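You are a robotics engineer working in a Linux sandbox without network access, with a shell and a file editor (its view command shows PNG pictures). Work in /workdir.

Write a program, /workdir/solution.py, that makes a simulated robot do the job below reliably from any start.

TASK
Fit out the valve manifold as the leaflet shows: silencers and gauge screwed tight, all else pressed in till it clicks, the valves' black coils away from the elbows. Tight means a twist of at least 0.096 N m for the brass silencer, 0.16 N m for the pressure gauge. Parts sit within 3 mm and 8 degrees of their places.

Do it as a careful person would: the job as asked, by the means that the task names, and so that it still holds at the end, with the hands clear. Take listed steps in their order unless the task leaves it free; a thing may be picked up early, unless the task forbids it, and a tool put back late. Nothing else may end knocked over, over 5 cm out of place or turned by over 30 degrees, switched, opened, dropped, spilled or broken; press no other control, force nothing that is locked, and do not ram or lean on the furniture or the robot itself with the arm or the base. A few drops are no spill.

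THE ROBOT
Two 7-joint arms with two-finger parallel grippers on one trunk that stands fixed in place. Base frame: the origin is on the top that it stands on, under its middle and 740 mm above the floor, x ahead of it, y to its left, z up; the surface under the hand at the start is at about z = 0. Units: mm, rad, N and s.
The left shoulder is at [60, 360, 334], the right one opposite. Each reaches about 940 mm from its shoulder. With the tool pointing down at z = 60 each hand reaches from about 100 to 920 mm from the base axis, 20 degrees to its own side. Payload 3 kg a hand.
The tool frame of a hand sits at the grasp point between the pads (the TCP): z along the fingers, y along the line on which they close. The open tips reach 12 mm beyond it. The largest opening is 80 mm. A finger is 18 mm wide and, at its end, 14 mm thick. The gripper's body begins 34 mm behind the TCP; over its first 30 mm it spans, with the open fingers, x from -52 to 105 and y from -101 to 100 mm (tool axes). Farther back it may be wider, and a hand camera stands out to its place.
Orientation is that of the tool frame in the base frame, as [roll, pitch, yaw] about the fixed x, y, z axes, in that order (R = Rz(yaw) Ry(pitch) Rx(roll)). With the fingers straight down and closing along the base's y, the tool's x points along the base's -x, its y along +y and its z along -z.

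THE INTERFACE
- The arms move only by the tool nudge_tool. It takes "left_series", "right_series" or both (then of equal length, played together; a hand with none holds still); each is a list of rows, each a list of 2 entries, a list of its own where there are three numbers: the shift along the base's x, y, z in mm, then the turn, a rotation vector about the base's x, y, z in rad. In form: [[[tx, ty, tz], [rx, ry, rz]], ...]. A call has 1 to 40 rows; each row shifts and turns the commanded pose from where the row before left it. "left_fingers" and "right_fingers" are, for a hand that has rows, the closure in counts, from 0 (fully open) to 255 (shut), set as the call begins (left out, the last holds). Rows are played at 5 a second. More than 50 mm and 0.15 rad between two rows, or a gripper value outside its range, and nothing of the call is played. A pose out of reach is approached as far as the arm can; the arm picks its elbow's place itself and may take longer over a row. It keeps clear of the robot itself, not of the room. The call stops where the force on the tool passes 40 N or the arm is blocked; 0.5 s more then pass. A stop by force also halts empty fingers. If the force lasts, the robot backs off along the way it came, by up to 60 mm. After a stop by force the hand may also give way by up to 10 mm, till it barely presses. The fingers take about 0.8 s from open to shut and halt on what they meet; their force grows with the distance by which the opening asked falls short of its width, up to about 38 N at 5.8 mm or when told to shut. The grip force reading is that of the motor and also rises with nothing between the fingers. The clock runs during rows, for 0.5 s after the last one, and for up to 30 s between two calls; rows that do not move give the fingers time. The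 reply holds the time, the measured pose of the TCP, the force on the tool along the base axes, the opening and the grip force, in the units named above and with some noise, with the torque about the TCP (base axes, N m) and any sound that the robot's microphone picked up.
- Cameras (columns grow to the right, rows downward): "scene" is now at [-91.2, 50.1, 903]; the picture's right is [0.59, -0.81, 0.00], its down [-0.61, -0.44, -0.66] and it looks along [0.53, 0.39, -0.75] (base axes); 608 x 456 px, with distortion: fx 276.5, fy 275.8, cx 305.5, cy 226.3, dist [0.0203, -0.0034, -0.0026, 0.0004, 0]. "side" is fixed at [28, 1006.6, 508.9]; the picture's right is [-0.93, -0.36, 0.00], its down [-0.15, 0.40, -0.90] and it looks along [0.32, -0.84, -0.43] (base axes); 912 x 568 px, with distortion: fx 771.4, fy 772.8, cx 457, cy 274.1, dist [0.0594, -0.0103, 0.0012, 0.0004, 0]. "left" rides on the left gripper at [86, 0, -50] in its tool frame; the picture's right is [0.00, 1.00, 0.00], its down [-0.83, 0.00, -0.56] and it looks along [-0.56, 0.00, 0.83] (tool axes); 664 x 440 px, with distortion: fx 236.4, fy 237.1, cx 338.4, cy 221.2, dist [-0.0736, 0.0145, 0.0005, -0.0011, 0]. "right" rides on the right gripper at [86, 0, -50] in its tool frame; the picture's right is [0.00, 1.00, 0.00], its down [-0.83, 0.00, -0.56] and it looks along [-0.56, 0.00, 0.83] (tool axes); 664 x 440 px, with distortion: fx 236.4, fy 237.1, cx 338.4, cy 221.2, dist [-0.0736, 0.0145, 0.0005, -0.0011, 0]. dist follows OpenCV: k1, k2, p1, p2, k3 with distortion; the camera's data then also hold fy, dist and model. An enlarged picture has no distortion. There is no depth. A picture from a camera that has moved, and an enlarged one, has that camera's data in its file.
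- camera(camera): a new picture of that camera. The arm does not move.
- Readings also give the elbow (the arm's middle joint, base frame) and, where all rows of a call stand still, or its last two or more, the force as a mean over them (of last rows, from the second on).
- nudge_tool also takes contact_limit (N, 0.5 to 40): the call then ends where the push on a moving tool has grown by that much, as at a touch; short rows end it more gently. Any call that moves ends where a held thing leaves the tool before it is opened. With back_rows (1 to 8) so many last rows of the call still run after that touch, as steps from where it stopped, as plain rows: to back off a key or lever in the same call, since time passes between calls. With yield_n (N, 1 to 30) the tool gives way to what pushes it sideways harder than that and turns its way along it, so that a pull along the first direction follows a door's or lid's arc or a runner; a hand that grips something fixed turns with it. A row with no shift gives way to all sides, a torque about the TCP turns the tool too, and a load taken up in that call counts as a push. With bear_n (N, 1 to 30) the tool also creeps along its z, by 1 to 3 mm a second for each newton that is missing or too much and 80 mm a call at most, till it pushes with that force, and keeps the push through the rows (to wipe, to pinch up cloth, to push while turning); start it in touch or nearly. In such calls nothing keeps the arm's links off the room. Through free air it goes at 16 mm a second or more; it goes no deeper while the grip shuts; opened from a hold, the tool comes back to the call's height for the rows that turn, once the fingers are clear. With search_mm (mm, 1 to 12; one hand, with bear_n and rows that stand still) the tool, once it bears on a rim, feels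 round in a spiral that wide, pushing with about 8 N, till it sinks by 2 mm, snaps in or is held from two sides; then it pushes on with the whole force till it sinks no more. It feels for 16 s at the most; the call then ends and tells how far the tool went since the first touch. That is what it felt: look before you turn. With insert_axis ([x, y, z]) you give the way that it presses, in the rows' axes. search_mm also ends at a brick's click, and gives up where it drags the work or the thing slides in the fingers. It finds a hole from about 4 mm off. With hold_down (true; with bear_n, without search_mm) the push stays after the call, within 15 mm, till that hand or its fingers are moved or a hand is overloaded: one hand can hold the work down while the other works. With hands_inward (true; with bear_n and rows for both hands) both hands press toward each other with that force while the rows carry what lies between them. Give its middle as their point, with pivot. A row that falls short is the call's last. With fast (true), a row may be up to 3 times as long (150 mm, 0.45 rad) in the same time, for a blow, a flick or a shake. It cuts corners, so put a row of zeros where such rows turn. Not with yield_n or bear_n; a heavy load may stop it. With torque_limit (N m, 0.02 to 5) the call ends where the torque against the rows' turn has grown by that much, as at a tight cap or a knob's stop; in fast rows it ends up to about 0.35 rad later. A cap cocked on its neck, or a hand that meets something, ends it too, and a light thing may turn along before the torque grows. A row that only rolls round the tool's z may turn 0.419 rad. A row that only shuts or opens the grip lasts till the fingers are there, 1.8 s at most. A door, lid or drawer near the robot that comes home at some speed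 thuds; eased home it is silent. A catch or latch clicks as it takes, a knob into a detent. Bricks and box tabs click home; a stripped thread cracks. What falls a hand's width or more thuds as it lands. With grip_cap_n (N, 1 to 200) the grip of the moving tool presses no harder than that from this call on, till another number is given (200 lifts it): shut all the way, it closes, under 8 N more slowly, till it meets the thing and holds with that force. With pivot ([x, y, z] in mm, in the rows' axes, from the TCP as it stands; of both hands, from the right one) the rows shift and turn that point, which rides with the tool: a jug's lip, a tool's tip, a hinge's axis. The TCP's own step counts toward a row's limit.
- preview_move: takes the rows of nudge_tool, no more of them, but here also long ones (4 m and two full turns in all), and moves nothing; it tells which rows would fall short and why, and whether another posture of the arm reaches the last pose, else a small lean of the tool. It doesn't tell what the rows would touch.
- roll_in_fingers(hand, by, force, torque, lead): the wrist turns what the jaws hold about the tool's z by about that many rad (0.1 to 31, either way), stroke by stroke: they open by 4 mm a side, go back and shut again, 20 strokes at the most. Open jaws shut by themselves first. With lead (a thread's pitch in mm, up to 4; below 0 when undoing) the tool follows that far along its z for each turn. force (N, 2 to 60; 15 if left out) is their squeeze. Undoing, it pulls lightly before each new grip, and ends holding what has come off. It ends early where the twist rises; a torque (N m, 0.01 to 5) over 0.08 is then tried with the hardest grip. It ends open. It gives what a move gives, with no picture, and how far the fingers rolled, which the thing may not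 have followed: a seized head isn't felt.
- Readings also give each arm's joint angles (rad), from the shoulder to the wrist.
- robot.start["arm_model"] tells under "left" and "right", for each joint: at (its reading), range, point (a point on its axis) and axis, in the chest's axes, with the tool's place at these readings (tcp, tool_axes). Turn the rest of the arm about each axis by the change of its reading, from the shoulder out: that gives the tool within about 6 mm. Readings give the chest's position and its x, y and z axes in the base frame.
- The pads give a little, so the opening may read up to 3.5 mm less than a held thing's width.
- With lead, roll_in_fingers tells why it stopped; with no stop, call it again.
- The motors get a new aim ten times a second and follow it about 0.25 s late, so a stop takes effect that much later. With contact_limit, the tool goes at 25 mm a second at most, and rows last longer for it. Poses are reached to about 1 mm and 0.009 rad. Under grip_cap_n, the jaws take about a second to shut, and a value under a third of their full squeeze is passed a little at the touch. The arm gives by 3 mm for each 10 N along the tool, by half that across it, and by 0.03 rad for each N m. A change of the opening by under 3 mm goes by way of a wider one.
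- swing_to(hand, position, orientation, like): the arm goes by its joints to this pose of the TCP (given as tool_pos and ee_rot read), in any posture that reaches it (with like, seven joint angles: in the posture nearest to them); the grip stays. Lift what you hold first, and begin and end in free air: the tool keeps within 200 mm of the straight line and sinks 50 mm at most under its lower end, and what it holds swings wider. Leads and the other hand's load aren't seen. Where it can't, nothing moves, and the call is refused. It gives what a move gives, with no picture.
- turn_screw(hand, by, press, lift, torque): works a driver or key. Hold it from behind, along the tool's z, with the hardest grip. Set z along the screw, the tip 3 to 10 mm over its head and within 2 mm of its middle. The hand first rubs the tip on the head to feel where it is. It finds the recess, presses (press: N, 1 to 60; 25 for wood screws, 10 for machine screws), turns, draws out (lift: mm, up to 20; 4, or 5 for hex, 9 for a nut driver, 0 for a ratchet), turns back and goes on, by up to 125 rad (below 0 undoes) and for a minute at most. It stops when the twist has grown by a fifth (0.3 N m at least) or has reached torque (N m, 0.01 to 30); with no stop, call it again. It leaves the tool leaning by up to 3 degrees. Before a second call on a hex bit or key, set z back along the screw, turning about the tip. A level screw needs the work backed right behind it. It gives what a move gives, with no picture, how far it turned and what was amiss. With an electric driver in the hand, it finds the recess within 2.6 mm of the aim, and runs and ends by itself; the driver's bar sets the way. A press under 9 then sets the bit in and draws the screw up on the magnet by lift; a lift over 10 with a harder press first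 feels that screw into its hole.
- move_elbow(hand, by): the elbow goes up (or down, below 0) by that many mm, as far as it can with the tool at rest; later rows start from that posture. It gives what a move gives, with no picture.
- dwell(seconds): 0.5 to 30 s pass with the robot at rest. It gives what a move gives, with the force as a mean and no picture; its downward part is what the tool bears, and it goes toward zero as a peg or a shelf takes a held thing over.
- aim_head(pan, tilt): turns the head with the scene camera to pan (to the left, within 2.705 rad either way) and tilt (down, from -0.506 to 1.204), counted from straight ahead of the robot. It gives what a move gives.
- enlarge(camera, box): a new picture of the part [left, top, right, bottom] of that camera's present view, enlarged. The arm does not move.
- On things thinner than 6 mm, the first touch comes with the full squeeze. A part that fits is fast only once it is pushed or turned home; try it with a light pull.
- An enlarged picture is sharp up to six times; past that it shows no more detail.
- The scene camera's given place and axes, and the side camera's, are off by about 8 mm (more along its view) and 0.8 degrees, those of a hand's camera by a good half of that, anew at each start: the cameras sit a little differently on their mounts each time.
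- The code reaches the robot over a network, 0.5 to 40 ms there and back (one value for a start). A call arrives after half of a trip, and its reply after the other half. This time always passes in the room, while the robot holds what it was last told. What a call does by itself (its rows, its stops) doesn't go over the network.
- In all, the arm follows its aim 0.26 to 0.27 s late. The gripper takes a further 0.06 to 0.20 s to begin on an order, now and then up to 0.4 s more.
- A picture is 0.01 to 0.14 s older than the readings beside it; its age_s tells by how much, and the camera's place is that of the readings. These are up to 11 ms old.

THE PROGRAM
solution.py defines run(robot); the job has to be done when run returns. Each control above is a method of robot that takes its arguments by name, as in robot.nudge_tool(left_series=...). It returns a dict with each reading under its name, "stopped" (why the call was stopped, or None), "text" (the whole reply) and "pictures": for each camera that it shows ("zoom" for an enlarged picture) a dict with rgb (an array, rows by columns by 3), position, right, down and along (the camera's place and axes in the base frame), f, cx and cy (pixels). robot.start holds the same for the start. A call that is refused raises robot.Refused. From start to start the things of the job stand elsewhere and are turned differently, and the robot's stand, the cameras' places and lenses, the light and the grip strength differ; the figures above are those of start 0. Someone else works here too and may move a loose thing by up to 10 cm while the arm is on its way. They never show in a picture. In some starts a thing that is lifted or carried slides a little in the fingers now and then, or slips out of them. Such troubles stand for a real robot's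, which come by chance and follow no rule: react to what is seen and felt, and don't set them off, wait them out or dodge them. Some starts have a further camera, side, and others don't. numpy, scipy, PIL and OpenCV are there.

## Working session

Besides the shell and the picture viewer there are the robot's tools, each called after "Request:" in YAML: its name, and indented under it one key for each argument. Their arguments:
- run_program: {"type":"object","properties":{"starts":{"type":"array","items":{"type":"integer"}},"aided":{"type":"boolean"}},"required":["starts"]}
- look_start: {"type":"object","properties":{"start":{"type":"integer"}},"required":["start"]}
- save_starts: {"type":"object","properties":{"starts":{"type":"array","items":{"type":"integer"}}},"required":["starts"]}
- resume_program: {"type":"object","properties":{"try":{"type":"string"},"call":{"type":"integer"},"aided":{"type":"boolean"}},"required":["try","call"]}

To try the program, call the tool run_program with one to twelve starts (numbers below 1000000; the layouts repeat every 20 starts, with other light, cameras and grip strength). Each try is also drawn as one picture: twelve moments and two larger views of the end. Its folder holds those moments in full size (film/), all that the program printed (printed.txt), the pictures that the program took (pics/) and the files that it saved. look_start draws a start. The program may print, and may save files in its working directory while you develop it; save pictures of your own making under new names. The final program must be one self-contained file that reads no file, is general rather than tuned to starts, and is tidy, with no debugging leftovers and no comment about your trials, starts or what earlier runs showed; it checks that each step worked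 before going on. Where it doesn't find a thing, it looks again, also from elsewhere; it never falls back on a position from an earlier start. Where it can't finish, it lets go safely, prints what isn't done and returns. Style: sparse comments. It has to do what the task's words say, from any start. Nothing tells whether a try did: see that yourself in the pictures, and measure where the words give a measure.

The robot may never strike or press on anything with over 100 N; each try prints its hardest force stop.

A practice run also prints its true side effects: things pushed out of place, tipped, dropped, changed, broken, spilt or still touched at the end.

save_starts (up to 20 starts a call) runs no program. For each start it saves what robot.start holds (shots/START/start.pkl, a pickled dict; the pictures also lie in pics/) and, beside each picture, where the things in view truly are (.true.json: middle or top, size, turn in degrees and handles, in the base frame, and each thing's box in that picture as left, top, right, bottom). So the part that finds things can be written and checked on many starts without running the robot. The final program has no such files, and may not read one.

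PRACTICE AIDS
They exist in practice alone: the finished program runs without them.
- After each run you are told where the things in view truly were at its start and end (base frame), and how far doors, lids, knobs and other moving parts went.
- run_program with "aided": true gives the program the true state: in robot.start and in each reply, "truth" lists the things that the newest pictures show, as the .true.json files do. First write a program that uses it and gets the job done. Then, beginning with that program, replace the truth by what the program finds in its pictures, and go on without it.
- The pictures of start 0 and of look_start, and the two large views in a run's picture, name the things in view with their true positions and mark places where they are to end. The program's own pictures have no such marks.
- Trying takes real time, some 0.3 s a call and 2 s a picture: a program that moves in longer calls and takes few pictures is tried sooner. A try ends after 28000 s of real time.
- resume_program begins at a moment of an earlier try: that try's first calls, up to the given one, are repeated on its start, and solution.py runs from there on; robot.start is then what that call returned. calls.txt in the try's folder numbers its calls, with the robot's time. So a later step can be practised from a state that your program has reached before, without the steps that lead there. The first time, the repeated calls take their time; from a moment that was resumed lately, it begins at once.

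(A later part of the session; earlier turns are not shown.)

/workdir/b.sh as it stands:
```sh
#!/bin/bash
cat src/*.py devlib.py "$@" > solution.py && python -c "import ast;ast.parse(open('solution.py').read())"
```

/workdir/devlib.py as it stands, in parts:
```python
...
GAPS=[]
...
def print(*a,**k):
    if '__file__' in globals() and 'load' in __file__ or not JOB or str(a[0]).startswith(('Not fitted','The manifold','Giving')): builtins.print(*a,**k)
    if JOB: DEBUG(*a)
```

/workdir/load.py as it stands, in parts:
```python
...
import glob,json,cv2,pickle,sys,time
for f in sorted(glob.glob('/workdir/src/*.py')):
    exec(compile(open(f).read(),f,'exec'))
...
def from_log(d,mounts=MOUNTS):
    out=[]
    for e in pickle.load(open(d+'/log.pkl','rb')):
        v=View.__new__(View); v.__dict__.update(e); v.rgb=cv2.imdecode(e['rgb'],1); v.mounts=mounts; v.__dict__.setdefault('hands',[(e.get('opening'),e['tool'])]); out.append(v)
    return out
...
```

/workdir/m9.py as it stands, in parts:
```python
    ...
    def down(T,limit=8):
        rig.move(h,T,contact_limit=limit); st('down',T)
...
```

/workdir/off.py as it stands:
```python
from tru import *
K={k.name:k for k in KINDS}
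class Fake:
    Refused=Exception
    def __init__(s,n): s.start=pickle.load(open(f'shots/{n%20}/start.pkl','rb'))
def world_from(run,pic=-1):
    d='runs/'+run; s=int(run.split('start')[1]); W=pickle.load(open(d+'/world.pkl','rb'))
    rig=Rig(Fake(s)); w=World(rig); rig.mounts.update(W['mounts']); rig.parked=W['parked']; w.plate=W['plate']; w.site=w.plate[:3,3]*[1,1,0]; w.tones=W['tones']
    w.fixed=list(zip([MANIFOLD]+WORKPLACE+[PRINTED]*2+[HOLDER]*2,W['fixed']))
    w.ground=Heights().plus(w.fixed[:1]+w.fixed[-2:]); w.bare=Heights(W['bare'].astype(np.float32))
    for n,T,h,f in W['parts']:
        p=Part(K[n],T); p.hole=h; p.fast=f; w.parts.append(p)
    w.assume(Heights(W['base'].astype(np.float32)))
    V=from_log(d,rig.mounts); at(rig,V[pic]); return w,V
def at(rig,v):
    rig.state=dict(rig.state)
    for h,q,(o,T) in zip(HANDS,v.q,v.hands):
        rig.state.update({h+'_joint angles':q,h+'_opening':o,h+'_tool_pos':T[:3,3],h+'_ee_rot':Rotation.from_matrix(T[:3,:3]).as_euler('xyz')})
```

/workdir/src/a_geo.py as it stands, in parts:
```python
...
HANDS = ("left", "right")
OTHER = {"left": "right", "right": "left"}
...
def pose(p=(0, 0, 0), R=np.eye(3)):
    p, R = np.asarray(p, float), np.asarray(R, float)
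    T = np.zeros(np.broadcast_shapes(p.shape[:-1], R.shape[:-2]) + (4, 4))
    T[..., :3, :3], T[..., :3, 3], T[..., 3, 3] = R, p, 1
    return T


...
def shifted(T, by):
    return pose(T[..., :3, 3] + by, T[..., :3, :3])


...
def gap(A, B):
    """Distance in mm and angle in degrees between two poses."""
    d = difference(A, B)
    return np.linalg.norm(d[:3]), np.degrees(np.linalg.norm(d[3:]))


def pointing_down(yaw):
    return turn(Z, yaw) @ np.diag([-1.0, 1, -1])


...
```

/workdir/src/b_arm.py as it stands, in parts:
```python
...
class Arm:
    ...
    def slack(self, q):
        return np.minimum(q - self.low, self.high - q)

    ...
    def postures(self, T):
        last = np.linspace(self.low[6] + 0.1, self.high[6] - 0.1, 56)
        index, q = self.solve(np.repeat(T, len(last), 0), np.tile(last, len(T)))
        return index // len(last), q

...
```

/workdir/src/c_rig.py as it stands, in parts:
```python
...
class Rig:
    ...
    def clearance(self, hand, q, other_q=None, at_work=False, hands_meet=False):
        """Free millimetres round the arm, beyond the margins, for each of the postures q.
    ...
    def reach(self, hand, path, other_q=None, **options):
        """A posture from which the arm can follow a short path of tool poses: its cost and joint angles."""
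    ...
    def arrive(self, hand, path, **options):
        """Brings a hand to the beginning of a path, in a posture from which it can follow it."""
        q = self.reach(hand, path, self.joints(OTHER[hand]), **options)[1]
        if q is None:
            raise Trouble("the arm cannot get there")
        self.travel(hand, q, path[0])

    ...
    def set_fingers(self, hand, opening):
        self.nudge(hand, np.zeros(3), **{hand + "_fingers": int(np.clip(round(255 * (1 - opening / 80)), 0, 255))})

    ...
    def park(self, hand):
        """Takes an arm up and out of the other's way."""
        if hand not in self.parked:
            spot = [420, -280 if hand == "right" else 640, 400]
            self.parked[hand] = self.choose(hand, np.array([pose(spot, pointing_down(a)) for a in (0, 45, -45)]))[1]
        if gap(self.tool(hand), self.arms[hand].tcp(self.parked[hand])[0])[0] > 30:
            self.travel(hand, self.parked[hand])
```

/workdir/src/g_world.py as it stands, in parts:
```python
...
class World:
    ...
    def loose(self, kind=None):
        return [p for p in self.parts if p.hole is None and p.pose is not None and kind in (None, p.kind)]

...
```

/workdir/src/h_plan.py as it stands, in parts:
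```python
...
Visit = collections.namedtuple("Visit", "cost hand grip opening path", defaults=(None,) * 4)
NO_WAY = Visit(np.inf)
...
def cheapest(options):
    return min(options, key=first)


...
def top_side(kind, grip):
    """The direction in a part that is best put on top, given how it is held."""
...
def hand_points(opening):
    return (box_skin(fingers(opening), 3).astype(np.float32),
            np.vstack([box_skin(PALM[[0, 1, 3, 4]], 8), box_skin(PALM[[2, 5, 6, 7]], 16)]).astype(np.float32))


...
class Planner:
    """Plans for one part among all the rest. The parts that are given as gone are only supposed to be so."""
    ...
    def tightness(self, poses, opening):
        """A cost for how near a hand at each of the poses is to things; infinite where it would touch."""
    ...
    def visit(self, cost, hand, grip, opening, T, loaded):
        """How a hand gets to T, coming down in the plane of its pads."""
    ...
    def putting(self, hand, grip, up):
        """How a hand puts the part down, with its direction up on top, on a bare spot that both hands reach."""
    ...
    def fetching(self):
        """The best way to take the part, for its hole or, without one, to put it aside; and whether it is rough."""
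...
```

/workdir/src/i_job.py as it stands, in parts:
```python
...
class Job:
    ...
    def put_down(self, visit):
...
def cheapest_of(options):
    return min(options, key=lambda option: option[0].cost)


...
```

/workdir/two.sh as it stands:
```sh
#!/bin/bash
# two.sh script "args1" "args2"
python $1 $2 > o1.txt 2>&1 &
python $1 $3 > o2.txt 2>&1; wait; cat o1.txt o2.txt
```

```bash
cd /workdir && cat > ed.py <<'E'
def sub(f,a,b,n=1):
    f='/workdir/src/'+{'a':'a_geo','b':'b_arm','c':'c_rig','d':'d0_things','k':'da_kinds','w':'db_world','e':'e_cal','f':'f_find','g':'g_world','h':'h_plan','i':'i_job'}[f]+'.py'
    s=open(f).read(); assert a in s,(f,a); open(f,'w').write(s.replace(a,b,n))
E
python - <<'E'
from ed import sub
sub('h','''            T, key = poses[k], poses[k, :3, :3].round(1).tobytes()
''','''            T, standing = poses[k], self.part.pose[2, 2] > 0.9
            key = T[:3, :3].round(1).tobytes(), standing and T[2, 3] // 3.5
''')
sub('h','''counts[key] <= (2 if rough or self.part.pose[2, 2] > 0.9 else 12)''','''counts[key] <= (1 if standing else 2 if rough else 12)''')
sub('h','''            self.efforts[key] = self.rig.reach(hand, path)[0]
        return Visit(cost + 0.6 * self.efforts[key], hand, grip, opening, path)
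''','''            self.efforts[key] = self.rig.reach(hand, path)[0]
        cost += 4 * sum(failed.hand == hand and np.less(gap(failed.path[2], T), (12, 20)).all()
                        for failed in self.world.mishaps)
        return Visit(cost + 0.6 * self.efforts[key], hand, grip, opening, path)

    def better(self, best, visit):
        """The cheaper visit; as its effort may be that of a similar one, a new one's reach is made sure of."""
        return visit if visit.cost < best.cost and self.rig.reach(visit.hand, visit.path)[1] is not None else best
''')
sub('h','best = cheapest([best, visit._replace(cost=total)])','best = self.better(best, visit._replace(cost=total))')
sub('h','best = cheapest([best, self.visit(cost, hand, turned, opening, T, True)])','best = self.better(best, self.visit(cost, hand, turned, opening, T, True))')
sub('h','best = cheapest([best, self.visit(cost + tight, hand, grip, grip.width + 10, T, True)])','best = self.better(best, self.visit(cost + tight, hand, grip, grip.width + 10, T, True))')
sub('h','''        return cheapest([self.visit(self.tightness(upright @ grip.pose[None], opening)[0] + 2 * self.part.tries[hand],
                                    hand, grip, opening, upright @ grip.pose, False)
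                         for grip, opening in options for hand in HANDS])''','''        visits = [self.visit(self.tightness(upright @ grip.pose[None], opening)[0] + 2 * self.part.tries[hand],
                             hand, grip, opening, upright @ grip.pose, False)
                  for grip, opening in options for hand in HANDS]
        return functools.reduce(self.better, sorted(visits, key=first), NO_WAY)''')
sub('h','hand_points(turns[0].width + 9)[0])','hand_points(1.42 * turns[0].width + 4)[0])')
sub('h','''        found = []
        while len(found) < 5''','''        costs += np.maximum(260 - places[..., 0], 0) / 50
        found = []
        while len(found) < 5''')
sub('g','self.rig, self.parts, self.tones = rig, [], {}','self.rig, self.parts, self.tones, self.mishaps = rig, [], {}, []')
sub('i','self.part = self.hand = self.grip = self.lay_up = self.lost = None','self.part = self.hand = self.grip = self.lay_up = self.lost = self.visit = None')
sub('i','''            try:
                if self.part:
                    self.carry_on''','''            try:
                self.visit = None
                if self.part:
                    self.carry_on''')
sub('i','''will be put down."""
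        if not self.part:''','''will be put down."""
        if self.visit:
            self.world.mishaps.append(self.visit)
        if not self.part:''')
sub('i','''    # ---- holding
''','''    def approach(self, visit, empty):
        """Brings a hand to the beginning of its path, with the other one out of the way."""
        self.visit = visit
        self.rig.park(OTHER[visit.hand])
        if empty:
            self.rig.set_fingers(visit.hand, visit.opening)
        self.rig.arrive(visit.hand, visit.path)

    # ---- holding
''')
sub('i','''        rig.park(OTHER[hand])
        rig.set_fingers(hand, visit.opening)
        rig.arrive(hand, visit.path)
''','''        self.approach(visit, True)
''',2)
sub('i','''        rig.park(OTHER[hand])
        rig.arrive(hand, visit.path)
''','''        self.approach(visit, False)
''',2)
sub('i','''        rig.park(taker)
        rig.set_fingers(taker, take.opening)
        rig.arrive(giver, give.path)
''','''        self.approach(give, False)
        rig.set_fingers(taker, take.opening)
''')
sub('i','''        visit, rough, part = cheapest_of([(*Planner(world, part, hole).fetching(), part) for part in world.loose(kind)])
''','''        visit, rough, part = min(((*Planner(world, part, hole).fetching(), part) for part in world.loose(kind)),
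                                 key=lambda option: option[0].cost)
''')
sub('i','''def cheapest_of(options):
    return min(options, key=lambda option: option[0].cost)


''','')
sub('i','''                self.put_down(Planner(self.world, self.part).putting(self.hand, self.grip, top_side(self.part.kind, self.grip)))''','''                up = top_side(self.part.kind, self.grip)
                self.put_down(Planner(self.world, self.part).putting(self.hand, self.grip, up))''')
E
./b.sh; (timeout 570 ./two.sh mock.py "22" "25")
```

```text
22 250s silr sill put sill pass gaul pass blul pass orar blal pass !no free way for the arm! pass grer elbr elbr elbrR put elbl pass plurR put plul pass []
25 164s silr silr gaul pass blur orar blar grelR put grer elbr elbl pass elbl pass plur []
```

Request:
run_program:
  starts: [10,11,2,15]
  aided: true

```text
start 10: the program ran to its end; ended at 2239 s after 770 calls; force stops 0; side effects: none; picture: runs/024_start10/film.png
truly, at the start (base frame, mm): blue valve middle [326.0, 217.0, 27.0], turned 23.0 degrees; orange valve middle [205.0, 349.0, 27.0], turned 127.0 degrees; green valve middle [319.0, 313.0, 27.0], turned -124.0 degrees; blanking module middle [301.0, 385.0, 15.0], turned 49.0 degrees; elbow connector middle [518.0, -75.0, 19.0], turned 113.0 degrees; elbow connector middle [295.0, -80.0, 19.0], turned 53.0 degrees; elbow connector middle [329.0, 95.0, 19.0], turned 103.0 degrees; stop plug middle [483.0, -149.0, 17.0], turned 118.0 degrees; brass silencer middle [306.0, 2.0, 23.0], turned 60.0 degrees; brass silencer middle [346.0, 25.0, 23.0], turned 174.0 degrees; pressure gauge middle [404.0, -63.0, 33.0], turned -89.0 degrees; leaflet middle [572.0, 174.0, 133.0], turned -89.0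 degrees; third main switch middle [570.0, 543.0, 8.0], turned to 90.0 degrees (shut 0.0, open 90.0); valve holder middle [405.0, 275.0, 10.0], turned -90.0 degrees; fitting holder middle [402.0, 19.0, 10.0], turned -89.0 degrees; output flange middle [410.0, -170.0, 7.0], turned -90.0 degrees
truly, at the end (base frame, mm): blue valve middle [264.0, 213.0, 41.0], turned -90.0 degrees; orange valve middle [264.0, 177.0, 41.0], turned -90.0 degrees; green valve middle [264.0, 105.0, 41.0], turned -90.0 degrees; blanking module middle [264.0, 141.0, 29.0], turned -90.0 degrees; elbow connector middle [213.0, 177.0, 31.0], turned -90.0 degrees; elbow connector middle [213.0, 105.0, 31.0], turned -90.0 degrees; elbow connector middle [213.0, 213.0, 31.0], turned -88.0 degrees; stop plug middle [213.0, 143.0, 33.0], turned 76.0 degrees; brass silencer middle [276.0, 259.0, 41.0], turned -53.0 degrees; brass silencer middle [224.0, 259.0, 41.0], turned 151.0 degrees; pressure gauge middle [250.0, 47.0, 39.0], turned 130.0 degrees; leaflet middle [574.0, -390.0, 133.0], turned -90.0 degrees; pin carrier middle [405.0, -265.0, 29.0], turned -75.0 degrees; knurled nut middle [425.0, -345.0, 12.0], turned -90.0 degrees; knurled nut middle [425.0, -405.0, 12.0], turned -90.0 degrees; brass cam middle [310.0, -265.0, 10.0], turned -40.0 degrees
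truly, parts that move: third main switch turns from 0 (shut) to 90 (open) degrees: 90 at the start, 90 to 90 on the way, 90 at the end
Giving up: the plug could not be fitted.
Not fitted: plug

start 11: the program ran to its end; ended at 1638 s after 600 calls; force stops 0; side effects: none; picture: runs/024_start11/film.png
truly, at the start (base frame, mm): blue valve middle [399.0, 538.0, 27.0], turned -54.0 degrees; orange valve middle [288.0, 521.0, 27.0], turned -159.0 degrees; green valve middle [381.0, 366.0, 27.0], turned 9.0 degrees; blanking module middle [455.0, 297.0, 23.0], turned -90.0 degrees; elbow connector middle [382.0, 267.0, 19.0], turned 94.0 degrees; elbow connector middle [382.0, 229.0, 19.0], turned -6.0 degrees; elbow connector middle [460.0, 530.0, 19.0], turned 69.0 degrees; stop plug middle [503.0, -7.0, 17.0], turned 69.0 degrees; brass silencer middle [391.0, 96.0, 23.0], turned -18.0 degrees; brass silencer middle [384.0, 146.0, 23.0], turned -94.0 degrees; pressure gauge middle [372.0, 3.0, 22.0], turned 142.0 degrees; valve holder middle [455.0, 375.0, 10.0], turned -90.0 degrees; leaflet middle [624.0, 250.0, 133.0], turned -90.0 degrees; output flange middle [460.0, -70.0, 7.0], turned -90.0 degrees; third main switch middle [621.0, 642.0, 8.0], turned to 90.0 degrees (shut 0.0, open 90.0); fitting holder middle [455.0, 125.0, 10.0], turned -90.0 degrees
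truly, at the end (base frame, mm): blue valve middle [314.0, 313.0, 41.0], turned -90.0 degrees; orange valve middle [314.0, 277.0, 41.0], turned -90.0 degrees; green valve middle [314.0, 205.0, 41.0], turned -90.0 degrees; blanking module middle [314.0, 241.0, 29.0], turned -90.0 degrees; elbow connector middle [263.0, 277.0, 31.0], turned -90.0 degrees; elbow connector middle [263.0, 313.0, 31.0], turned -89.0 degrees; elbow connector middle [263.0, 205.0, 31.0], turned -90.0 degrees; stop plug middle [266.0, 241.0, 29.0], turned 177.0 degrees; brass silencer middle [274.0, 359.0, 41.0], turned 170.0 degrees; brass silencer middle [326.0, 359.0, 41.0], turned 173.0 degrees; pressure gauge middle [300.0, 147.0, 39.0], turned -86.0 degrees; leaflet middle [624.0, -290.0, 133.0], turned -90.0 degrees; knurled nut middle [475.0, -305.0, 12.0], turned -90.0 degrees; knurled nut middle [475.0, -245.0, 12.0], turned -90.0 degrees; pin carrier middle [455.0, -165.0, 29.0], turned -75.0 degrees; knurled nut middle [475.0, -365.0, 12.0], turned -90.0 degrees
truly, parts that move: third main switch turns from 0 (shut) to 90 (open) degrees: 90 at the start, 90 to 90 on the way, 90 at the end
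The manifold is fitted out.

start 2: the program ran to its end; ended at 1714 s after 624 calls; force stops 0; side effects: none; picture: runs/024_start2/film.png
truly, at the start (base frame, mm): blue valve middle [373.0, 436.0, 27.0], turned 48.0 degrees; orange valve middle [308.0, 374.0, 27.0], turned -4.0 degrees; green valve middle [405.0, 301.0, 35.0], turned -90.0 degrees; blanking module middle [328.0, 169.0, 15.0], turned -105.0 degrees; elbow connector middle [291.0, -123.0, 19.0], turned 56.0 degrees; elbow connector middle [498.0, -115.0, 19.0], turned -13.0 degrees; elbow connector middle [337.0, 257.0, 7.0], turned 43.0 degrees; stop plug middle [317.0, 105.0, 7.0], turned -83.0 degrees; brass silencer middle [409.0, -122.0, 23.0], turned -94.0 degrees; brass silencer middle [346.0, -50.0, 9.0], turned 122.0 degrees; pressure gauge middle [313.0, 4.0, 21.0], turned -59.0 degrees; third main switch middle [571.0, 542.0, 8.0], turned to 90.0 degrees (shut 0.0, open 90.0); leaflet middle [572.0, 190.0, 133.0], turned -92.0 degrees; valve holder middle [405.0, 275.0, 10.0], turned -90.0 degrees; fitting holder middle [410.0, 34.0, 10.0], turned -90.0 degrees; output flange middle [410.0, -170.0, 7.0], turned -90.0 degrees
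truly, at the end (base frame, mm): blue valve middle [264.0, 213.0, 41.0], turned -90.0 degrees; orange valve middle [264.0, 177.0, 41.0], turned -90.0 degrees; green valve middle [264.0, 105.0, 41.0], turned -90.0 degrees; blanking module middle [264.0, 141.0, 29.0], turned -90.0 degrees; elbow connector middle [214.0, 177.0, 31.0], turned -92.0 degrees; elbow connector middle [213.0, 213.0, 31.0], turned -90.0 degrees; elbow connector middle [213.0, 105.0, 31.0], turned -92.0 degrees; stop plug middle [216.0, 141.0, 29.0], turned -101.0 degrees; brass silencer middle [224.0, 259.0, 41.0], turned -28.0 degrees; brass silencer middle [276.0, 259.0, 41.0], turned 127.0 degrees; pressure gauge middle [250.0, 47.0, 39.0], turned -66.0 degrees; leaflet middle [574.0, -390.0, 133.0], turned -90.0 degrees; pin carrier middle [405.0, -265.0, 29.0], turned -75.0 degrees; knurled nut middle [425.0, -345.0, 12.0], turned -90.0 degrees; knurled nut middle [425.0, -405.0, 12.0], turned -90.0 degrees; brass cam middle [310.0, -265.0, 10.0], turned -40.0 degrees
truly, parts that move: third main switch turns from 0 (shut) to 90 (open) degrees: 90 at the start, 90 to 90 on the way, 90 at the end
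The manifold is fitted out.

start 15: the program ran to its end; ended at 281 s after 139 calls; force stops 0; side effects: none; picture: runs/024_start15/film.png
truly, at the start (base frame, mm): blue valve middle [312.0, 480.0, 27.0], turned 10.0 degrees; orange valve middle [511.0, 459.0, 27.0], turned 170.0 degrees; green valve middle [330.0, 150.0, 27.0], turned -8.0 degrees; blanking module middle [307.0, 403.0, 15.0], turned -39.0 degrees; elbow connector middle [312.0, 273.0, 19.0], turned -160.0 degrees; elbow connector middle [325.0, 335.0, 19.0], turned 44.0 degrees; elbow connector middle [270.0, 4.0, 19.0], turned -28.0 degrees; stop plug middle [222.0, 20.0, 17.0], turned 18.0 degrees; brass silencer middle [438.0, -72.0, 23.0], turned -84.0 degrees; brass silencer middle [386.0, -105.0, 23.0], turned 104.0 degrees; pressure gauge middle [324.0, -59.0, 22.0], turned 20.0 degrees; leaflet middle [569.0, 155.0, 133.0], turned -89.0 degrees; fitting holder middle [405.0, 75.0, 10.0], turned -90.0 degrees; output flange middle [407.0, -135.0, 7.0], turned -85.0 degrees; third main switch middle [571.0, 592.0, 8.0], turned to 90.0 degrees (shut 0.0, open 90.0); pin carrier middle [405.0, -215.0, 29.0], turned -75.0 degrees
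truly, at the end (base frame, mm): blue valve middle [312.0, 480.0, 27.0], turned 10.0 degrees; orange valve middle [511.0, 459.0, 27.0], turned 170.0 degrees; green valve middle [330.0, 150.0, 27.0], turned -8.0 degrees; blanking module middle [307.0, 403.0, 15.0], turned -39.0 degrees; elbow connector middle [312.0, 273.0, 19.0], turned -160.0 degrees; elbow connector middle [325.0, 335.0, 19.0], turned 44.0 degrees; elbow connector middle [270.0, 4.0, 19.0], turned -28.0 degrees; stop plug middle [222.0, 20.0, 17.0], turned 18.0 degrees; brass silencer middle [224.0, 309.0, 45.0], turned -8.0 degrees; brass silencer middle [386.0, -105.0, 23.0], turned 104.0 degrees; pressure gauge middle [324.0, -59.0, 22.0], turned 20.0 degrees; leaflet middle [574.0, -340.0, 133.0], turned -90.0 degrees; pin carrier middle [405.0, -215.0, 29.0], turned -75.0 degrees; knurled nut middle [425.0, -295.0, 12.0], turned -90.0 degrees; knurled nut middle [425.0, -355.0, 12.0], turned -90.0 degrees; knurled nut middle [425.0, -415.0, 12.0], turned -90.0 degrees
truly, parts that move: third main switch turns from 0 (shut) to 90 (open) degrees: 90 at the start, 90 to 90 on the way, 90 at the end
Giving up: the silencer could not be fitted.
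Not fitted: silencer, silencer, gauge, blue valve, orange valve, blanking module, green valve, elbow, elbow, elbow, plug
```

```bash
cd /workdir && W=220 ./dg 024_start15 13 24; echo; grep -n "pick plug" runs/024_start10/debug.txt | head -2; W=220 ./dg 024_start10 1 2000 | grep -A32 -m1 "pick plug"
```

```text
455 #61 [c112] pick silencer [437.8 -72.2  22.5] t0.7 y-25 ERR[-0.2 -0.2 -0.5] t0 y6 right 5.77 18 31.00 14.61 False False
469 #62 [c116]  hover 1.39 [ 0.1  0.2 -0.1  0.   0.   0.1]
477 #63    held 0.74 0.82 [-0.8  1.   0.5  0.4  0.2 -0.2] [-2.1  1.3  1.3 -0.2 -1.7 -0.9]
477 #63 [c122] held silencer [437.5 -71.6  90. ] t1.4 y-24 ERR[ 1.5  1.4 -1. ] t1 y6 0.82 16.90
478 #63 [c122] onward 4.85 inf
478 #63 [c122] insert right 4.85 27.00 13.27 [ 0.62 -1.14 23.06]
485 #64    held 1.17 1.14 [ 0.1  0.1  0.   0.1 -0.1 -0.2] [-0.1  0.   0.1 -0.2 -1.5 -1.1]
485 #64 [c126] held silencer [222.8 309.7  75. ] t0.1 y51 ERR[-1.2  1.7 -2. ] t1 y81 1.17 16.90
489 #64       call 128 nudge_tool right [223.8, 308.6, 55.4] [-0.4, 3.1, 1.8] [0.09, 0.02, 0.02] 16.90 {'stopped': "stopped in row 6 (right hand): LIMIT's line, as far along as t", 'stopped in row 6 (right hand)': "the f
489 #64 [c128]  lowered 2.68 [-0.4  3.1  1.8]
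494 #64       call 129 nudge_tool right [223.9, 309.3, 52.4] [-1.7, 1.6, 0.5] [0.05, -0.05, -0.01] 16.90 {'stopped': 'stopped in row 11 (right hand): it sank and bears again, or is held from two sides', 'the right tool w
494 #64 [c129]  searched 5.68 [-1.7  1.6  0.5] [-0.8  1.3  3.3  0.3  0.  -0. ]
497 #65 [c132]  judged silencer [224. 309.  44.] t0.0 y-1 ERR[ 0. -0. -1.] t0 y82 1.53 4.01 0.01 False
507 #67 [c137]  judged silencer [224.  309.   43.7] t0.0 y-2 ERR[ 0.   0.  -1.3] t0 y82 1.62 3.75 0.01 False
511 #67 silencer: there is no room to fasten it
511 #67 [c137] TROUBLE there is no room to fasten it
514 #67 silencer: there is no room to fasten it
514 #67 [c137] TROUBLE there is no room to fasten it
518 #67 silencer: there is no room to fasten it
518 #67 [c137] TROUBLE there is no room to fasten it
521 #67 silencer: there is no room to fasten it
521 #67 [c137] TROUBLE there is no room to fasten it
525 #67 silencer: there is no room to fasten it
525 #67 [c137] TROUBLE there is no room to fasten it

264:2017 #151 [c620] pick plug [ 483.1 -148.9   16.4] t1.2 y6 ERR[ 0.1  0.1 -0.6] t0 y-152 right 2.86 16 29.00 1.19 False False
2017 #151 [c620] pick plug [ 483.1 -148.9   16.4] t1.2 y6 ERR[ 0.1  0.1 -0.6] t0 y-152 right 2.86 16 29.00 1.19 False False
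2025 #152 [c624]  hover 1.40 [-0.3 -0.4 -0.  -0.   0.  -0. ]
2031 #153    held 0.70 0.80 [-0.4 -0.4 -0.4  0.5 -0.  -0. ] [ -4.5  -0.3  -0.8   1.8 -17.2  -2.4]
2031 #153 [c630] held plug [ 483.8 -152.2   84. ] t17.7 y9 ERR[ 0.8 -3.2 -0. ] t1 y-152 0.80 14.60
2032 #153 [c630] onward 2.99 inf
2032 #153 [c630] insert right 2.99 20.50 17.33 [-2.13 -0.38 22.11]
2045 #154    held 1.30 1.33 [ 0.2  0.  -0.  -0.   0.1 -0. ] [ 0.4  0.1  2.8  0.1 36.1 -7. ]
2045 #154 [c637] held plug [214.8 140.7  65. ] t0.2 y-98 ERR[-2.2 -0.3 -1. ] t18 y104 1.30 14.60
2048 #154       call 639 nudge_tool right [213.6, 140.4, 58.9] [-0.3, 0.3, 0.5] [-0.02, -0.01, -0.01] 14.60 {'stopped': "stopped in row 6 (right hand): LIMIT's line, as far along as t", 'stopped in row 6 (right hand)': "
2048 #154 [c639]  lowered 1.11 [-0.3  0.3  0.5]
2056 #154       call 640 nudge_tool right [213.2, 144.6, 53.0] [-0.6, -0.5, 0.9] [0.01, 0.03, -0.02] 15.10 {'stopped': 'stopped in row 11 (right hand): it sank and bears again, or is held from two sides', 'the right tool
2056 #154 [c640]  searched 7.01 [-0.6 -0.5  0.9] [-0.4  3.8  5.  -0.2  0.   0.2]
2059 #154 [c641]  pressed [-9.1 -0.3  8. ] -4.51 False
2064 #155 [c645]  judged plug [215.9 141.1  36.8] t0.0 y-0 ERR[ 2.9 -1.9  3.8] t90 y166 0.57 5.81 0.00 False
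2074 #157 [c650]  judged plug [215.9 141.1  32.5] t0.0 y-20 ERR[ 2.9 -1.9 -0.5] t90 y166 0.29 1.49 0.00 False
2083 #159  seen plug [213.  143.   31.9] t88.7 y79 ERR[ 0.   0.  -1.1] t90 y166 1.59 2
2100 #161  seen plug [212.7 142.9  31.9] t89.4 y-107 ERR[-0.3 -0.1 -1.1] t90 y166 1.56 2
2100 #161 plug: there is no room for the hand
2100 #161 [c658] TROUBLE there is no room for the hand
2115 #163  seen plug [213.  142.9  32.1] t88.8 y-110 ERR[ 0.  -0.1 -0.9] t90 y166 1.57 2
2115 #163 plug: there is no room for the hand
2115 #163 [c662] TROUBLE there is no room for the hand
2134 #165  seen plug [213.2 142.9  32.1] t88.6 y-110 ERR[ 0.2 -0.1 -0.9] t90 y166 1.55 2
2134 #165 plug: there is no room for the hand
2134 #165 [c666] TROUBLE there is no room for the hand
2156 #167  seen plug [213.2 142.8  32.1] t88.1 y-113 ERR[ 0.2 -0.2 -0.9] t90 y166 1.60 2
2157 #167 plug: there is no room for the hand
2157 #167 [c670] TROUBLE there is no room for the hand
2176 #169  seen plug [213.3 142.8  32.3] t89.6 y-106 ERR[ 0.3 -0.2 -0.7] t90 y166 1.57 2
2176 #169 plug: there is no room for the hand
2176 #169 [c674] TROUBLE there is no room for the hand
2198 #171  seen plug [213.  142.8  32. ] t88.2 y-117 ERR[ 0.  -0.2 -1. ] t90 y166 1.58 2
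2198 #171 plug: there is no room for the hand
```

```bash
cd /workdir && cat > t1.py <<'E'
from off import *
w,V=world_from('024_start15',-1); rig=w.rig
for xy in ((224,309),(224,359),(224,459),(224,259)):
 for hand in HANDS:
  o=[]
  for yaw in range(0,360,15):
    T=pose([*xy,56],pointing_down(yaw)); arm=rig.arms[hand]; q=arm.postures(T[None])[1]; q=q[(arm.slack(q)>0.1).all(1)]
    if not len(q): continue
    c=rig.clearance(hand,q,rig.parked[OTHER[hand]],at_work=True); k=c.argmax()
    r=rig.reach(hand,[shifted(T,60*Z),shifted(T,35*Z),T])[0]
    if c[k]>-25: o.append(f"{yaw}:{c[k]:.0f}g{np.argmin([g[k] for g in GAPS])}/{r:.1f}")
  print(xy,hand,' '.join(o))
cv2.imwrite('v/a.png',np.vstack([np.hstack([bgr(V[62]),bgr(V[63])]),np.hstack([bgr(x) for x in from_log('runs/024_start10')[152:154]])]))
E
python t1.py
```

```text
(224, 309) left 15:-16g0/inf 30:1g0/inf 45:-17g0/inf 105:-12g0/inf 120:7g0/inf 135:20g0/inf 150:19g0/inf 165:22g0/inf 180:19g0/inf 195:21g0/inf 210:1g0/inf 225:-17g0/inf 285:-12g0/inf 300:3g0/inf 315:-24g0/infTraceback (most recent call last):
  File "/workdir/t1.py", line 11, in <module>
    if c[k]>-25: o.append(f"{yaw}:{c[k]:.0f}g{np.argmin([g[k] for g in GAPS])}/{r:.1f}")
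                                                         ~^^^
IndexError: index 19 is out of bounds for axis 0 with size 18
```

View /workdir/v/a.png

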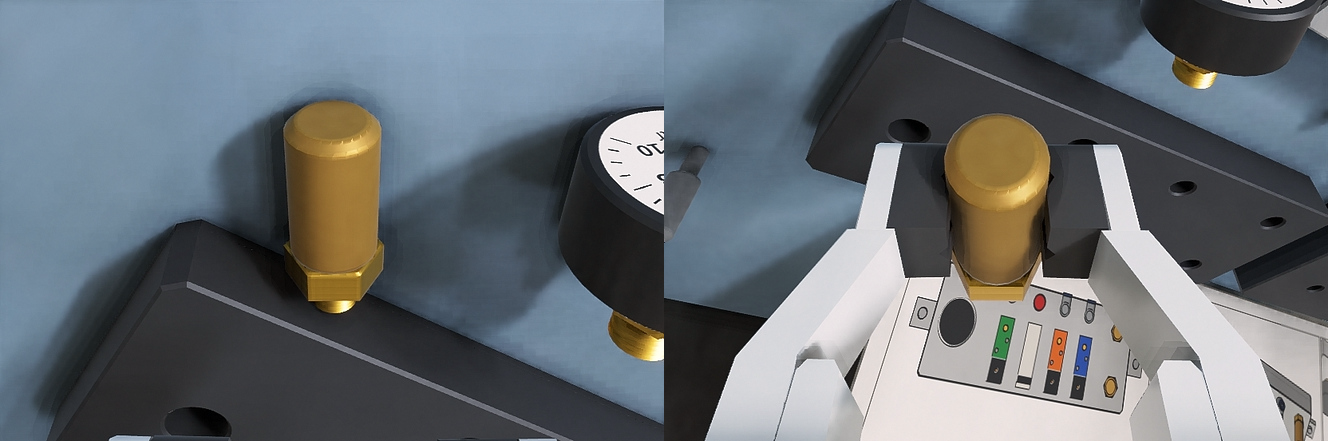

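```bash
cd /workdir && cat > t1.py <<'E'
from off import *
w,V=world_from('024_start15',-1); rig=w.rig
cv2.imwrite('v/a.png',np.vstack([np.hstack([bgr(V[62]),bgr(V[63])]),np.hstack([bgr(x) for x in from_log('runs/024_start10')[152:154]])]))
for xy in ((224,309),(224,359),(224,459),(224,259)):
 for hand in HANDS:
  o=[]
  for yaw in range(0,360,15):
    T=pose([*xy,56],pointing_down(yaw)); arm=rig.arms[hand]; q=arm.postures(T[None])[1]; q=q[(arm.slack(q)>0.1).all(1)]
    if not len(q): continue
    c=rig.clearance(hand,q,rig.parked[OTHER[hand]],at_work=True); k=c.argmax(); g=np.argmin([g[k] for g in GAPS])
    r=rig.reach(hand,[shifted(T,60*Z),shifted(T,35*Z),T])[0]; r2=rig.reach(hand,[shifted(T,35*Z),T])[0]
    if c[k]>-15: o.append(f"{yaw}:{c[k]:.0f}g{g}/{r:.0f}/{r2:.0f}")
  print(xy,hand,' '.join(o))
E
python t1.py
```

```text
(224, 309) left 30:1g0/inf/inf 105:-12g0/inf/inf 120:7g0/inf/inf 135:20g0/inf/inf 150:19g0/inf/inf 165:22g0/inf/inf 180:19g0/inf/inf 195:21g0/inf/inf 210:1g0/inf/inf 285:-12g0/inf/inf 300:3g0/inf/inf
(224, 309) right 30:-1g5/inf/inf 105:-14g5/inf/inf 120:1g4/inf/inf 135:1g4/inf/inf 150:1g4/inf/inf 165:1g4/inf/inf 180:1g4/inf/inf 195:1g4/inf/inf 210:-1g5/inf/inf 285:-14g5/inf/inf 300:1g4/inf/inf
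(224, 359) left 45:-3g0/inf/inf 135:-2g0/inf/inf 150:13g0/inf/inf 165:11g0/inf/inf 180:14g0/inf/inf 195:11g0/inf/inf 210:13g0/inf/inf 225:-3g0/inf/inf 315:-2g0/inf/inf
(224, 359) right 
(224, 459) left 0:-2g0/inf/inf 60:-5g0/inf/inf 75:21g0/inf/inf 90:5g0/inf/inf 105:-7g0/inf/inf 120:-9g0/inf/inf 135:-8g0/inf/inf 150:3g0/inf/inf 165:20g0/inf/inf 180:40g0/inf/inf 195:39g0/inf/inf 210:42g0/inf/inf 225:39g0/inf/inf 240:40g0/inf/inf 255:23g0/inf/inf 270:5g0/inf/inf 285:-7g0/inf/inf 300:-9g0/inf/inf 315:-8g0/inf/inf 330:3g0/inf/inf 345:20g0/inf/inf
(224, 459) right 
(224, 259) left 0:-0g0/inf/inf 15:20g0/inf/inf 30:4g0/inf/inf 45:-8g0/inf/inf 60:-8g0/inf/inf 75:-6g0/inf/inf 90:7g0/inf/inf 105:24g0/inf/inf 120:41g0/inf/inf 135:40g0/inf/inf 150:43g0/inf/inf 165:40g0/inf/inf 180:41g0/inf/inf 195:20g0/inf/inf 210:4g0/inf/inf 225:-8g0/inf/inf 240:-8g0/inf/inf 255:-6g0/inf/inf 270:7g0/inf/inf 285:21g0/inf/inf 300:-5g0/inf/inf
(224, 259) right 0:-2g5/inf/inf 15:8g4/1/1 30:1g5/inf/inf 45:-10g5/inf/inf 60:-10g5/inf/inf 75:-8g5/inf/inf 90:5g5/inf/inf 105:8g4/inf/1 120:8g4/1/1 135:8g4/2/1 150:8g4/1/2 165:8g4/1/1 180:8g4/2/1 195:8g4/2/1 210:1g5/inf/inf 225:-10g5/inf/inf 240:-10g5/inf/inf 255:-8g5/inf/inf 270:5g5/inf/inf 285:8g4/inf/2 300:-7g5/inf/inf
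```

View /workdir/v/a.png

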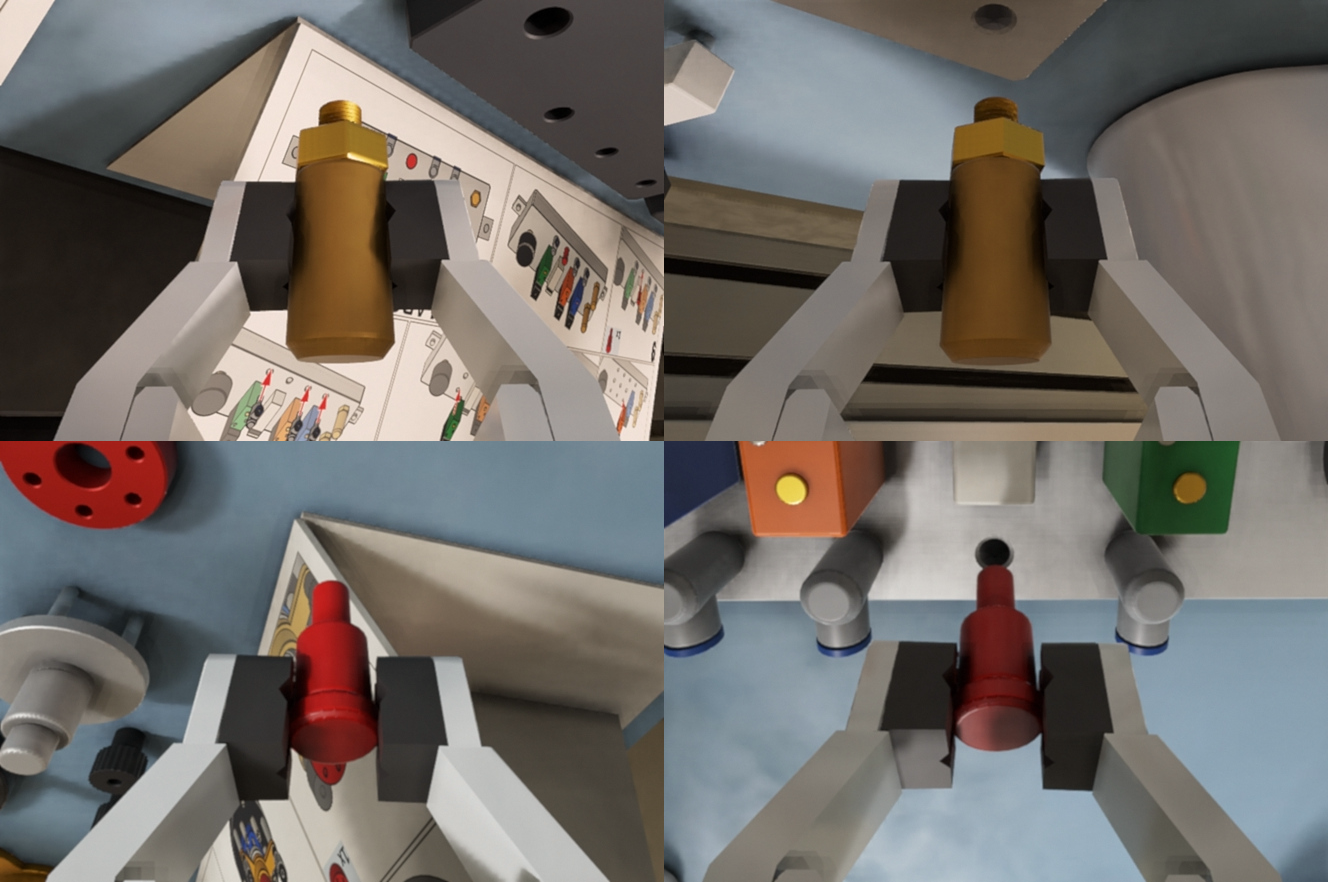

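```bash
cd /workdir && sed -n 1,135p src/f_find.py
```

```text
# ---------------------------------------------------------------- finding things by their colours

SURE = 1.05


def tones(view):
    """Red against green, blue against green, and lightness, at half the picture's size."""
    red, green, blue = np.log(view.smooth[::2, ::2] + 6).transpose(2, 0, 1)
    return np.dstack([red - green, blue - green, (red + green + blue) / 3])


def bench_tone(views):
    every = np.vstack([tones(v)[::4, ::4].reshape(-1, 3) for v in views])
    return np.median(every[np.abs(every[:, 1] - every[:, 0] - 0.32) < 0.19], 0)


@functools.lru_cache(maxsize=None)
def hand_solid(opening):
    return Solid(*[("robot", block(*box)) for box in np.vstack([fingers(opening), PALM[:1]])])


class Sight:
    """How well each pixel fits each colour, and what the known things in a picture already account for."""

    def __init__(self, view, bench, known):
        self.view = view
        a, b, light = (tones(view) - bench + [-0.17, 0.12, 0]).astype(np.float32).transpose(2, 0, 1)
        measures = (np.degrees(np.arctan2(b, a)) - 40) % 360 + 40, np.hypot(a, b), light
        self.fits = np.ones((len(COLOURS),) + a.shape, np.float32)
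        for fit, ranges in zip(self.fits, COLOURS.values()):
            for value, low, high, soft in zip(measures, ranges[::2], ranges[1::2], (8, 0.05, 0.4)):
                fit *= np.clip(np.minimum(value - low, high - value) / soft + 0.5, 0, 1)
        deep = np.clip((-1.1 - light) / 0.3, 0, 1) * (measures[1] < 0.33)
        self.fits[TINT["black"]] = np.maximum(self.fits[TINT["black"]], deep)
        self.fits[TINT["bench"]] *= 1 - 0.6 * deep
        # What is small and stands out from a holder or from the manifold is no part of it.
        window = np.ones((int(11 * min(view.scale(view.on_plane(view.size / 2, 20)), 6)) | 1,) * 2)
        light = cv2.blur(light, (3, 3))
        for colour, way in (("dark", cv2.MORPH_TOPHAT), ("metal", cv2.MORPH_BLACKHAT)):
            self.fits[TINT[colour]] *= np.clip(2 - cv2.morphologyEx(light, way, window) / 0.25, 0, 1)
        self.depth, self.explained = np.full(a.shape, np.inf, np.float32), self.fits[0].copy()
        self.behind = np.zeros(a.shape, np.uint8)
        self.depth[[0, -1]] = self.depth[:, [0, -1]] = 0
        for solid, T in [(hand_solid(round(opening)), T) for opening, T in view.hands] + list(known):
            self.add(solid, T)

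    def cells(self, pixels):
        return tuple(np.clip(pixels[..., k] / 2 + 0.5, 0, self.depth.shape[1 - k] - 1).astype(int) for k in (1, 0))

    def add(self, solid, T):
        rows, columns = self.cells(self.view.project(apply(T, solid.hull)))
        i, j = np.mgrid[rows.min():rows.max() + 1, columns.min():columns.max() + 1]
        met = depths(solid, T, self.view, np.dstack([j, i]) * 2)
        front = met.min(0) < self.depth[i, j]
        i, j, met = i[front], j[front], met[:, front]
        self.depth[i, j], self.behind[i, j] = met.min(0), solid.tints[met.argmin(0)]
        self.explained[i, j] = self.fits[self.behind[i, j], i, j]

    def evidence(self, colours, cells=(Ellipsis,)):
        fit = self.fits[(colours,) + cells]
        return fit - np.maximum(self.explained[cells], 0.5 - 0.5 * fit)


def agreement(solid, poses, sights):
    """For each pose, the area that speaks for it less the area against it; and its area in view."""
    points, colours, outside, areas = solid.looks
    total, shown = np.zeros((2, len(poses)))
    for sight in sights:
        camera = inverse(poses) @ sight.view.pose
        way = ((camera[:, :3, 3] - solid.middle) @ WAYS.T).argmax(1)
        local = (points[way] - camera[:, None, :3, 3]) @ camera[:, :3, :3]
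        cells = sight.cells(local[..., :2] * (sight.view.f / np.maximum(local[..., 2:], 1)) + sight.view.centre)
        seen = (local[..., 2] > 1) & (local[..., 2] < sight.depth[cells] + 2)
        value = sight.evidence(colours[way], cells)
        value = np.where(outside[way], -np.maximum(value, 0), value)
        total += (value * seen * areas[way]).sum(1)
        shown += ((seen & ~outside[way]) * areas[way]).sum(1)
    return total, shown


def showing(sights, point, radius):
    return [s for s in sights if s.view.shows(s.view.project(point), -radius * s.view.scale(point))]


def unrest(kind, poses, ground):
    """From 0 to 1, how far a part would float above or sink into the ground."""
    points = apply(poses, kind.skin)
    above, below = (points[..., 2] - heights.under(points) for heights in ground.bounds)
    misses = np.maximum(above.min(-1), -below.min(-1))
    body = kind.skin[:, 2] > -0.1
    in_hole = (poses[..., 2, 2] > 0.97) & (ground.under(poses[..., :3, 3]) > 15)
    seated = np.maximum(above[..., body].min(-1), -below[..., body].min(-1))
    return np.clip((np.where(in_hole, np.minimum(misses, seated), misses) - 1.5) / 6, 0, 1)


def climb(solid, poses, sights, spread, ground=None, rounds=12, tries=20):
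    """Each pose wanders towards more agreement, by steps that shrink from spread (3 mm, 3 degrees)."""
    middle = pose(solid.middle)
    poses, rows = poses @ middle, np.arange(len(poses))
    for size in np.geomspace(1, 0.15, rounds):
        steps = RNG.normal(0, size, (len(poses), tries, 6)) * np.r_[spread[:3], np.radians(spread[3:])]
        steps *= RNG.random(steps.shape) < 0.6
        steps[:, 0] = 0
        turns = Rotation.from_rotvec(steps[..., 3:].reshape(-1, 3)).as_matrix().reshape(-1, tries, 3, 3)
        tried = pose(poses[:, None, :3, 3] + steps[..., :3], turns @ poses[:, None, :3, :3])
        flat = tried.reshape(-1, 4, 4) @ inverse(middle)
        scores, shown = agreement(solid, flat, sights)
        if ground:
            scores -= 0.2 * shown * unrest(solid, flat, ground)
        scores = scores.reshape(-1, tries)
        poses = tried[rows, scores.argmax(1)]
    order = np.argsort(-scores.max(1))
    return poses[order] @ inverse(middle)


def resting_poses(kind, piece, spot, floor):
    """Ways in which a part may stand or lie with one piece about a spot, and the group that each belongs to."""
    rolls = (0, 90, 180, 270) if kind.repeat == 360 else (0,)
    stances = [turn(Y, tilt) for tilt in (0, 180)] + [turn(Y, t) @ turn(Z, r) for t in (60, 90) for r in rolls]
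    shifts = np.array([[x, y, 0] for x in (-1, 0, 1) for y in (-1, 0, 1)]) * kind.radius / 4.5
    anchor, poses, groups = kind.corners[piece].mean(0), [], []
    for k, stance in enumerate(stances):
        lowest = ((kind.hull - anchor) @ stance.T)[:, 2].min()
        for z in {0, floor, max(floor - kind.stem, 0) * (k == 0)}:
            for yaw in range(0, 360 if k > 1 or kind.repeat == 360 else 1, 20):
                R = turn(Z, yaw) @ stance
                poses.append(pose(np.r_[spot[:2], z - lowest] - R @ anchor + shifts, R))
                groups += [4 * k + yaw // 90] * len(shifts)
    return np.concatenate(poses), np.array(groups)


def likely_spots(kind, piece, sights, region):
    """Places on the bench where the pictures agree on a patch of a piece's colour, each with a merit."""
```

```bash
cd /workdir && cat > t2.py <<'E'
from off import *
w,V=world_from('024_start15',-1); rig=w.rig; arm=rig.arms['left']
for z in (45,56,70,90,120,150):
  o=[]
  for r in (164,172,192,210,230,260,290):
    T=pose([60+r,360,z],pointing_down(180)); q=arm.postures(T[None])[1]
    if not len(q): o.append(f"{r}:none"); continue
    c=rig.clearance('left',q,rig.parked['right'],at_work=True); s=arm.slack(q).min(1); s[c<0]-=1; k=s.argmax()
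    o.append(f"{r}:{s[k]:.2f}j{arm.slack(q[k]).argmin()+1}c{c[k]:.0f}")
  print(z,' '.join(o))
for z in (56,70,91):
  T=pose([224,359,z],pointing_down(180)); q=arm.postures(T[None])[1]; c=rig.clearance('left',q,rig.parked['right'],at_work=True)
  for k in np.argsort(-arm.slack(q).min(1))[:8]: print(z,q[k],arm.slack(q[k]).min().round(2),c[k].round(),np.argmin([g[k] for g in GAPS]))
E
python t2.py
```

```text
45 164:0.13j4c13 172:0.15j4c21 192:0.20j5c41 210:0.25j4c59 230:0.30j4c79 260:0.33j6c109 290:0.28j6c109
56 164:0.12j4c14 172:0.14j4c22 192:0.20j4c42 210:0.24j4c60 230:0.30j5c80 260:0.30j6c101 290:0.25j6c118
70 164:0.11j4c7 172:0.13j4c14 192:0.19j5c37 210:0.23j5c54 230:0.29j4c69 260:0.26j6c104 290:0.21j6c134
90 164:-0.90j4c-35 172:-0.87j4c-27 192:0.18j4c0 210:0.23j4c25 230:0.24j6c51 260:0.20j5c93 290:0.16j6c119
120 164:-0.90j4c-11 172:-0.88j4c-10 192:0.12j5c0 210:0.16j6c13 230:0.15j6c34 260:0.11j5c75 290:0.09j6c117
150 164:-0.93j6c-10 172:-0.93j6c-4 192:0.07j6c12 210:0.06j6c23 230:0.05j6c35 260:none 290:-0.90j4c-53
56 [ 0.14  0.13 -0.34  2.92 -2.71 -0.11 -0.63] 0.12 14.0 0
56 [-0.13  0.13  0.36  2.92  2.69 -0.11  0.67] 0.11 14.0 0
56 [ 0.16  0.13 -0.4   2.93 -2.64 -0.1  -0.74] 0.11 14.0 0
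56 [-0.11  0.14  0.3   2.91  2.76 -0.11  0.57] 0.1 14.0 0
56 [-0.15  0.13  0.41  2.93  2.62 -0.1   0.77] 0.1 14.0 0
56 [ 0.18  0.13 -0.45  2.94 -2.57 -0.1  -0.84] 0.09 14.0 0
56 [-0.17  0.12  0.46  2.95  2.55 -0.1   0.87] 0.09 14.0 0
56 [ 0.12  0.14 -0.29  2.91 -2.77 -0.11 -0.53] 0.09 14.0 0
70 [ 2.57 -0.09 -2.38  2.92  2.75 -0.16  0.57] 0.11 8.0 0
70 [-0.57  0.09  0.76  2.92  2.75 -0.16  0.57] 0.11 8.0 0
70 [ 0.65  0.09 -0.85  2.93 -2.7  -0.16 -0.63] 0.11 3.0 0
70 [-2.49 -0.09  2.29  2.93 -2.7  -0.16 -0.63] 0.11 3.0 0
70 [-0.66  0.09  0.88  2.93  2.68 -0.16  0.67] 0.1 2.0 0
70 [ 2.48 -0.09 -2.26  2.93  2.68 -0.16  0.67] 0.1 2.0 0
70 [ 0.74  0.1  -0.97  2.94 -2.63 -0.16 -0.74] 0.09 -3.0 0
70 [-2.4  -0.1   2.17  2.94 -2.63 -0.16 -0.74] 0.09 -3.0 0
91 [ 1.48 -0.1  -1.29  2.94  2.75 -0.25  0.57] 0.1 -35.0 0
91 [-1.66  0.1   1.85  2.94  2.75 -0.25  0.57] 0.1 -35.0 0
91 [ 1.68  0.1  -1.85  2.93 -2.76 -0.25 -0.53] 0.1 -35.0 0
91 [-1.46 -0.1   1.3   2.93 -2.76 -0.25 -0.53] 0.1 -35.0 0
91 [-1.48 -0.12  1.28  2.94 -2.69 -0.26 -0.63] 0.09 -35.0 0
91 [ 1.66  0.12 -1.86  2.94 -2.69 -0.26 -0.63] 0.09 -35.0 0
91 [ 1.49 -0.12 -1.28  2.95  2.67 -0.26  0.67] 0.09 -35.0 0
91 [-1.65  0.12  1.86  2.95  2.67 -0.26  0.67] 0.09 -35.0 0
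```

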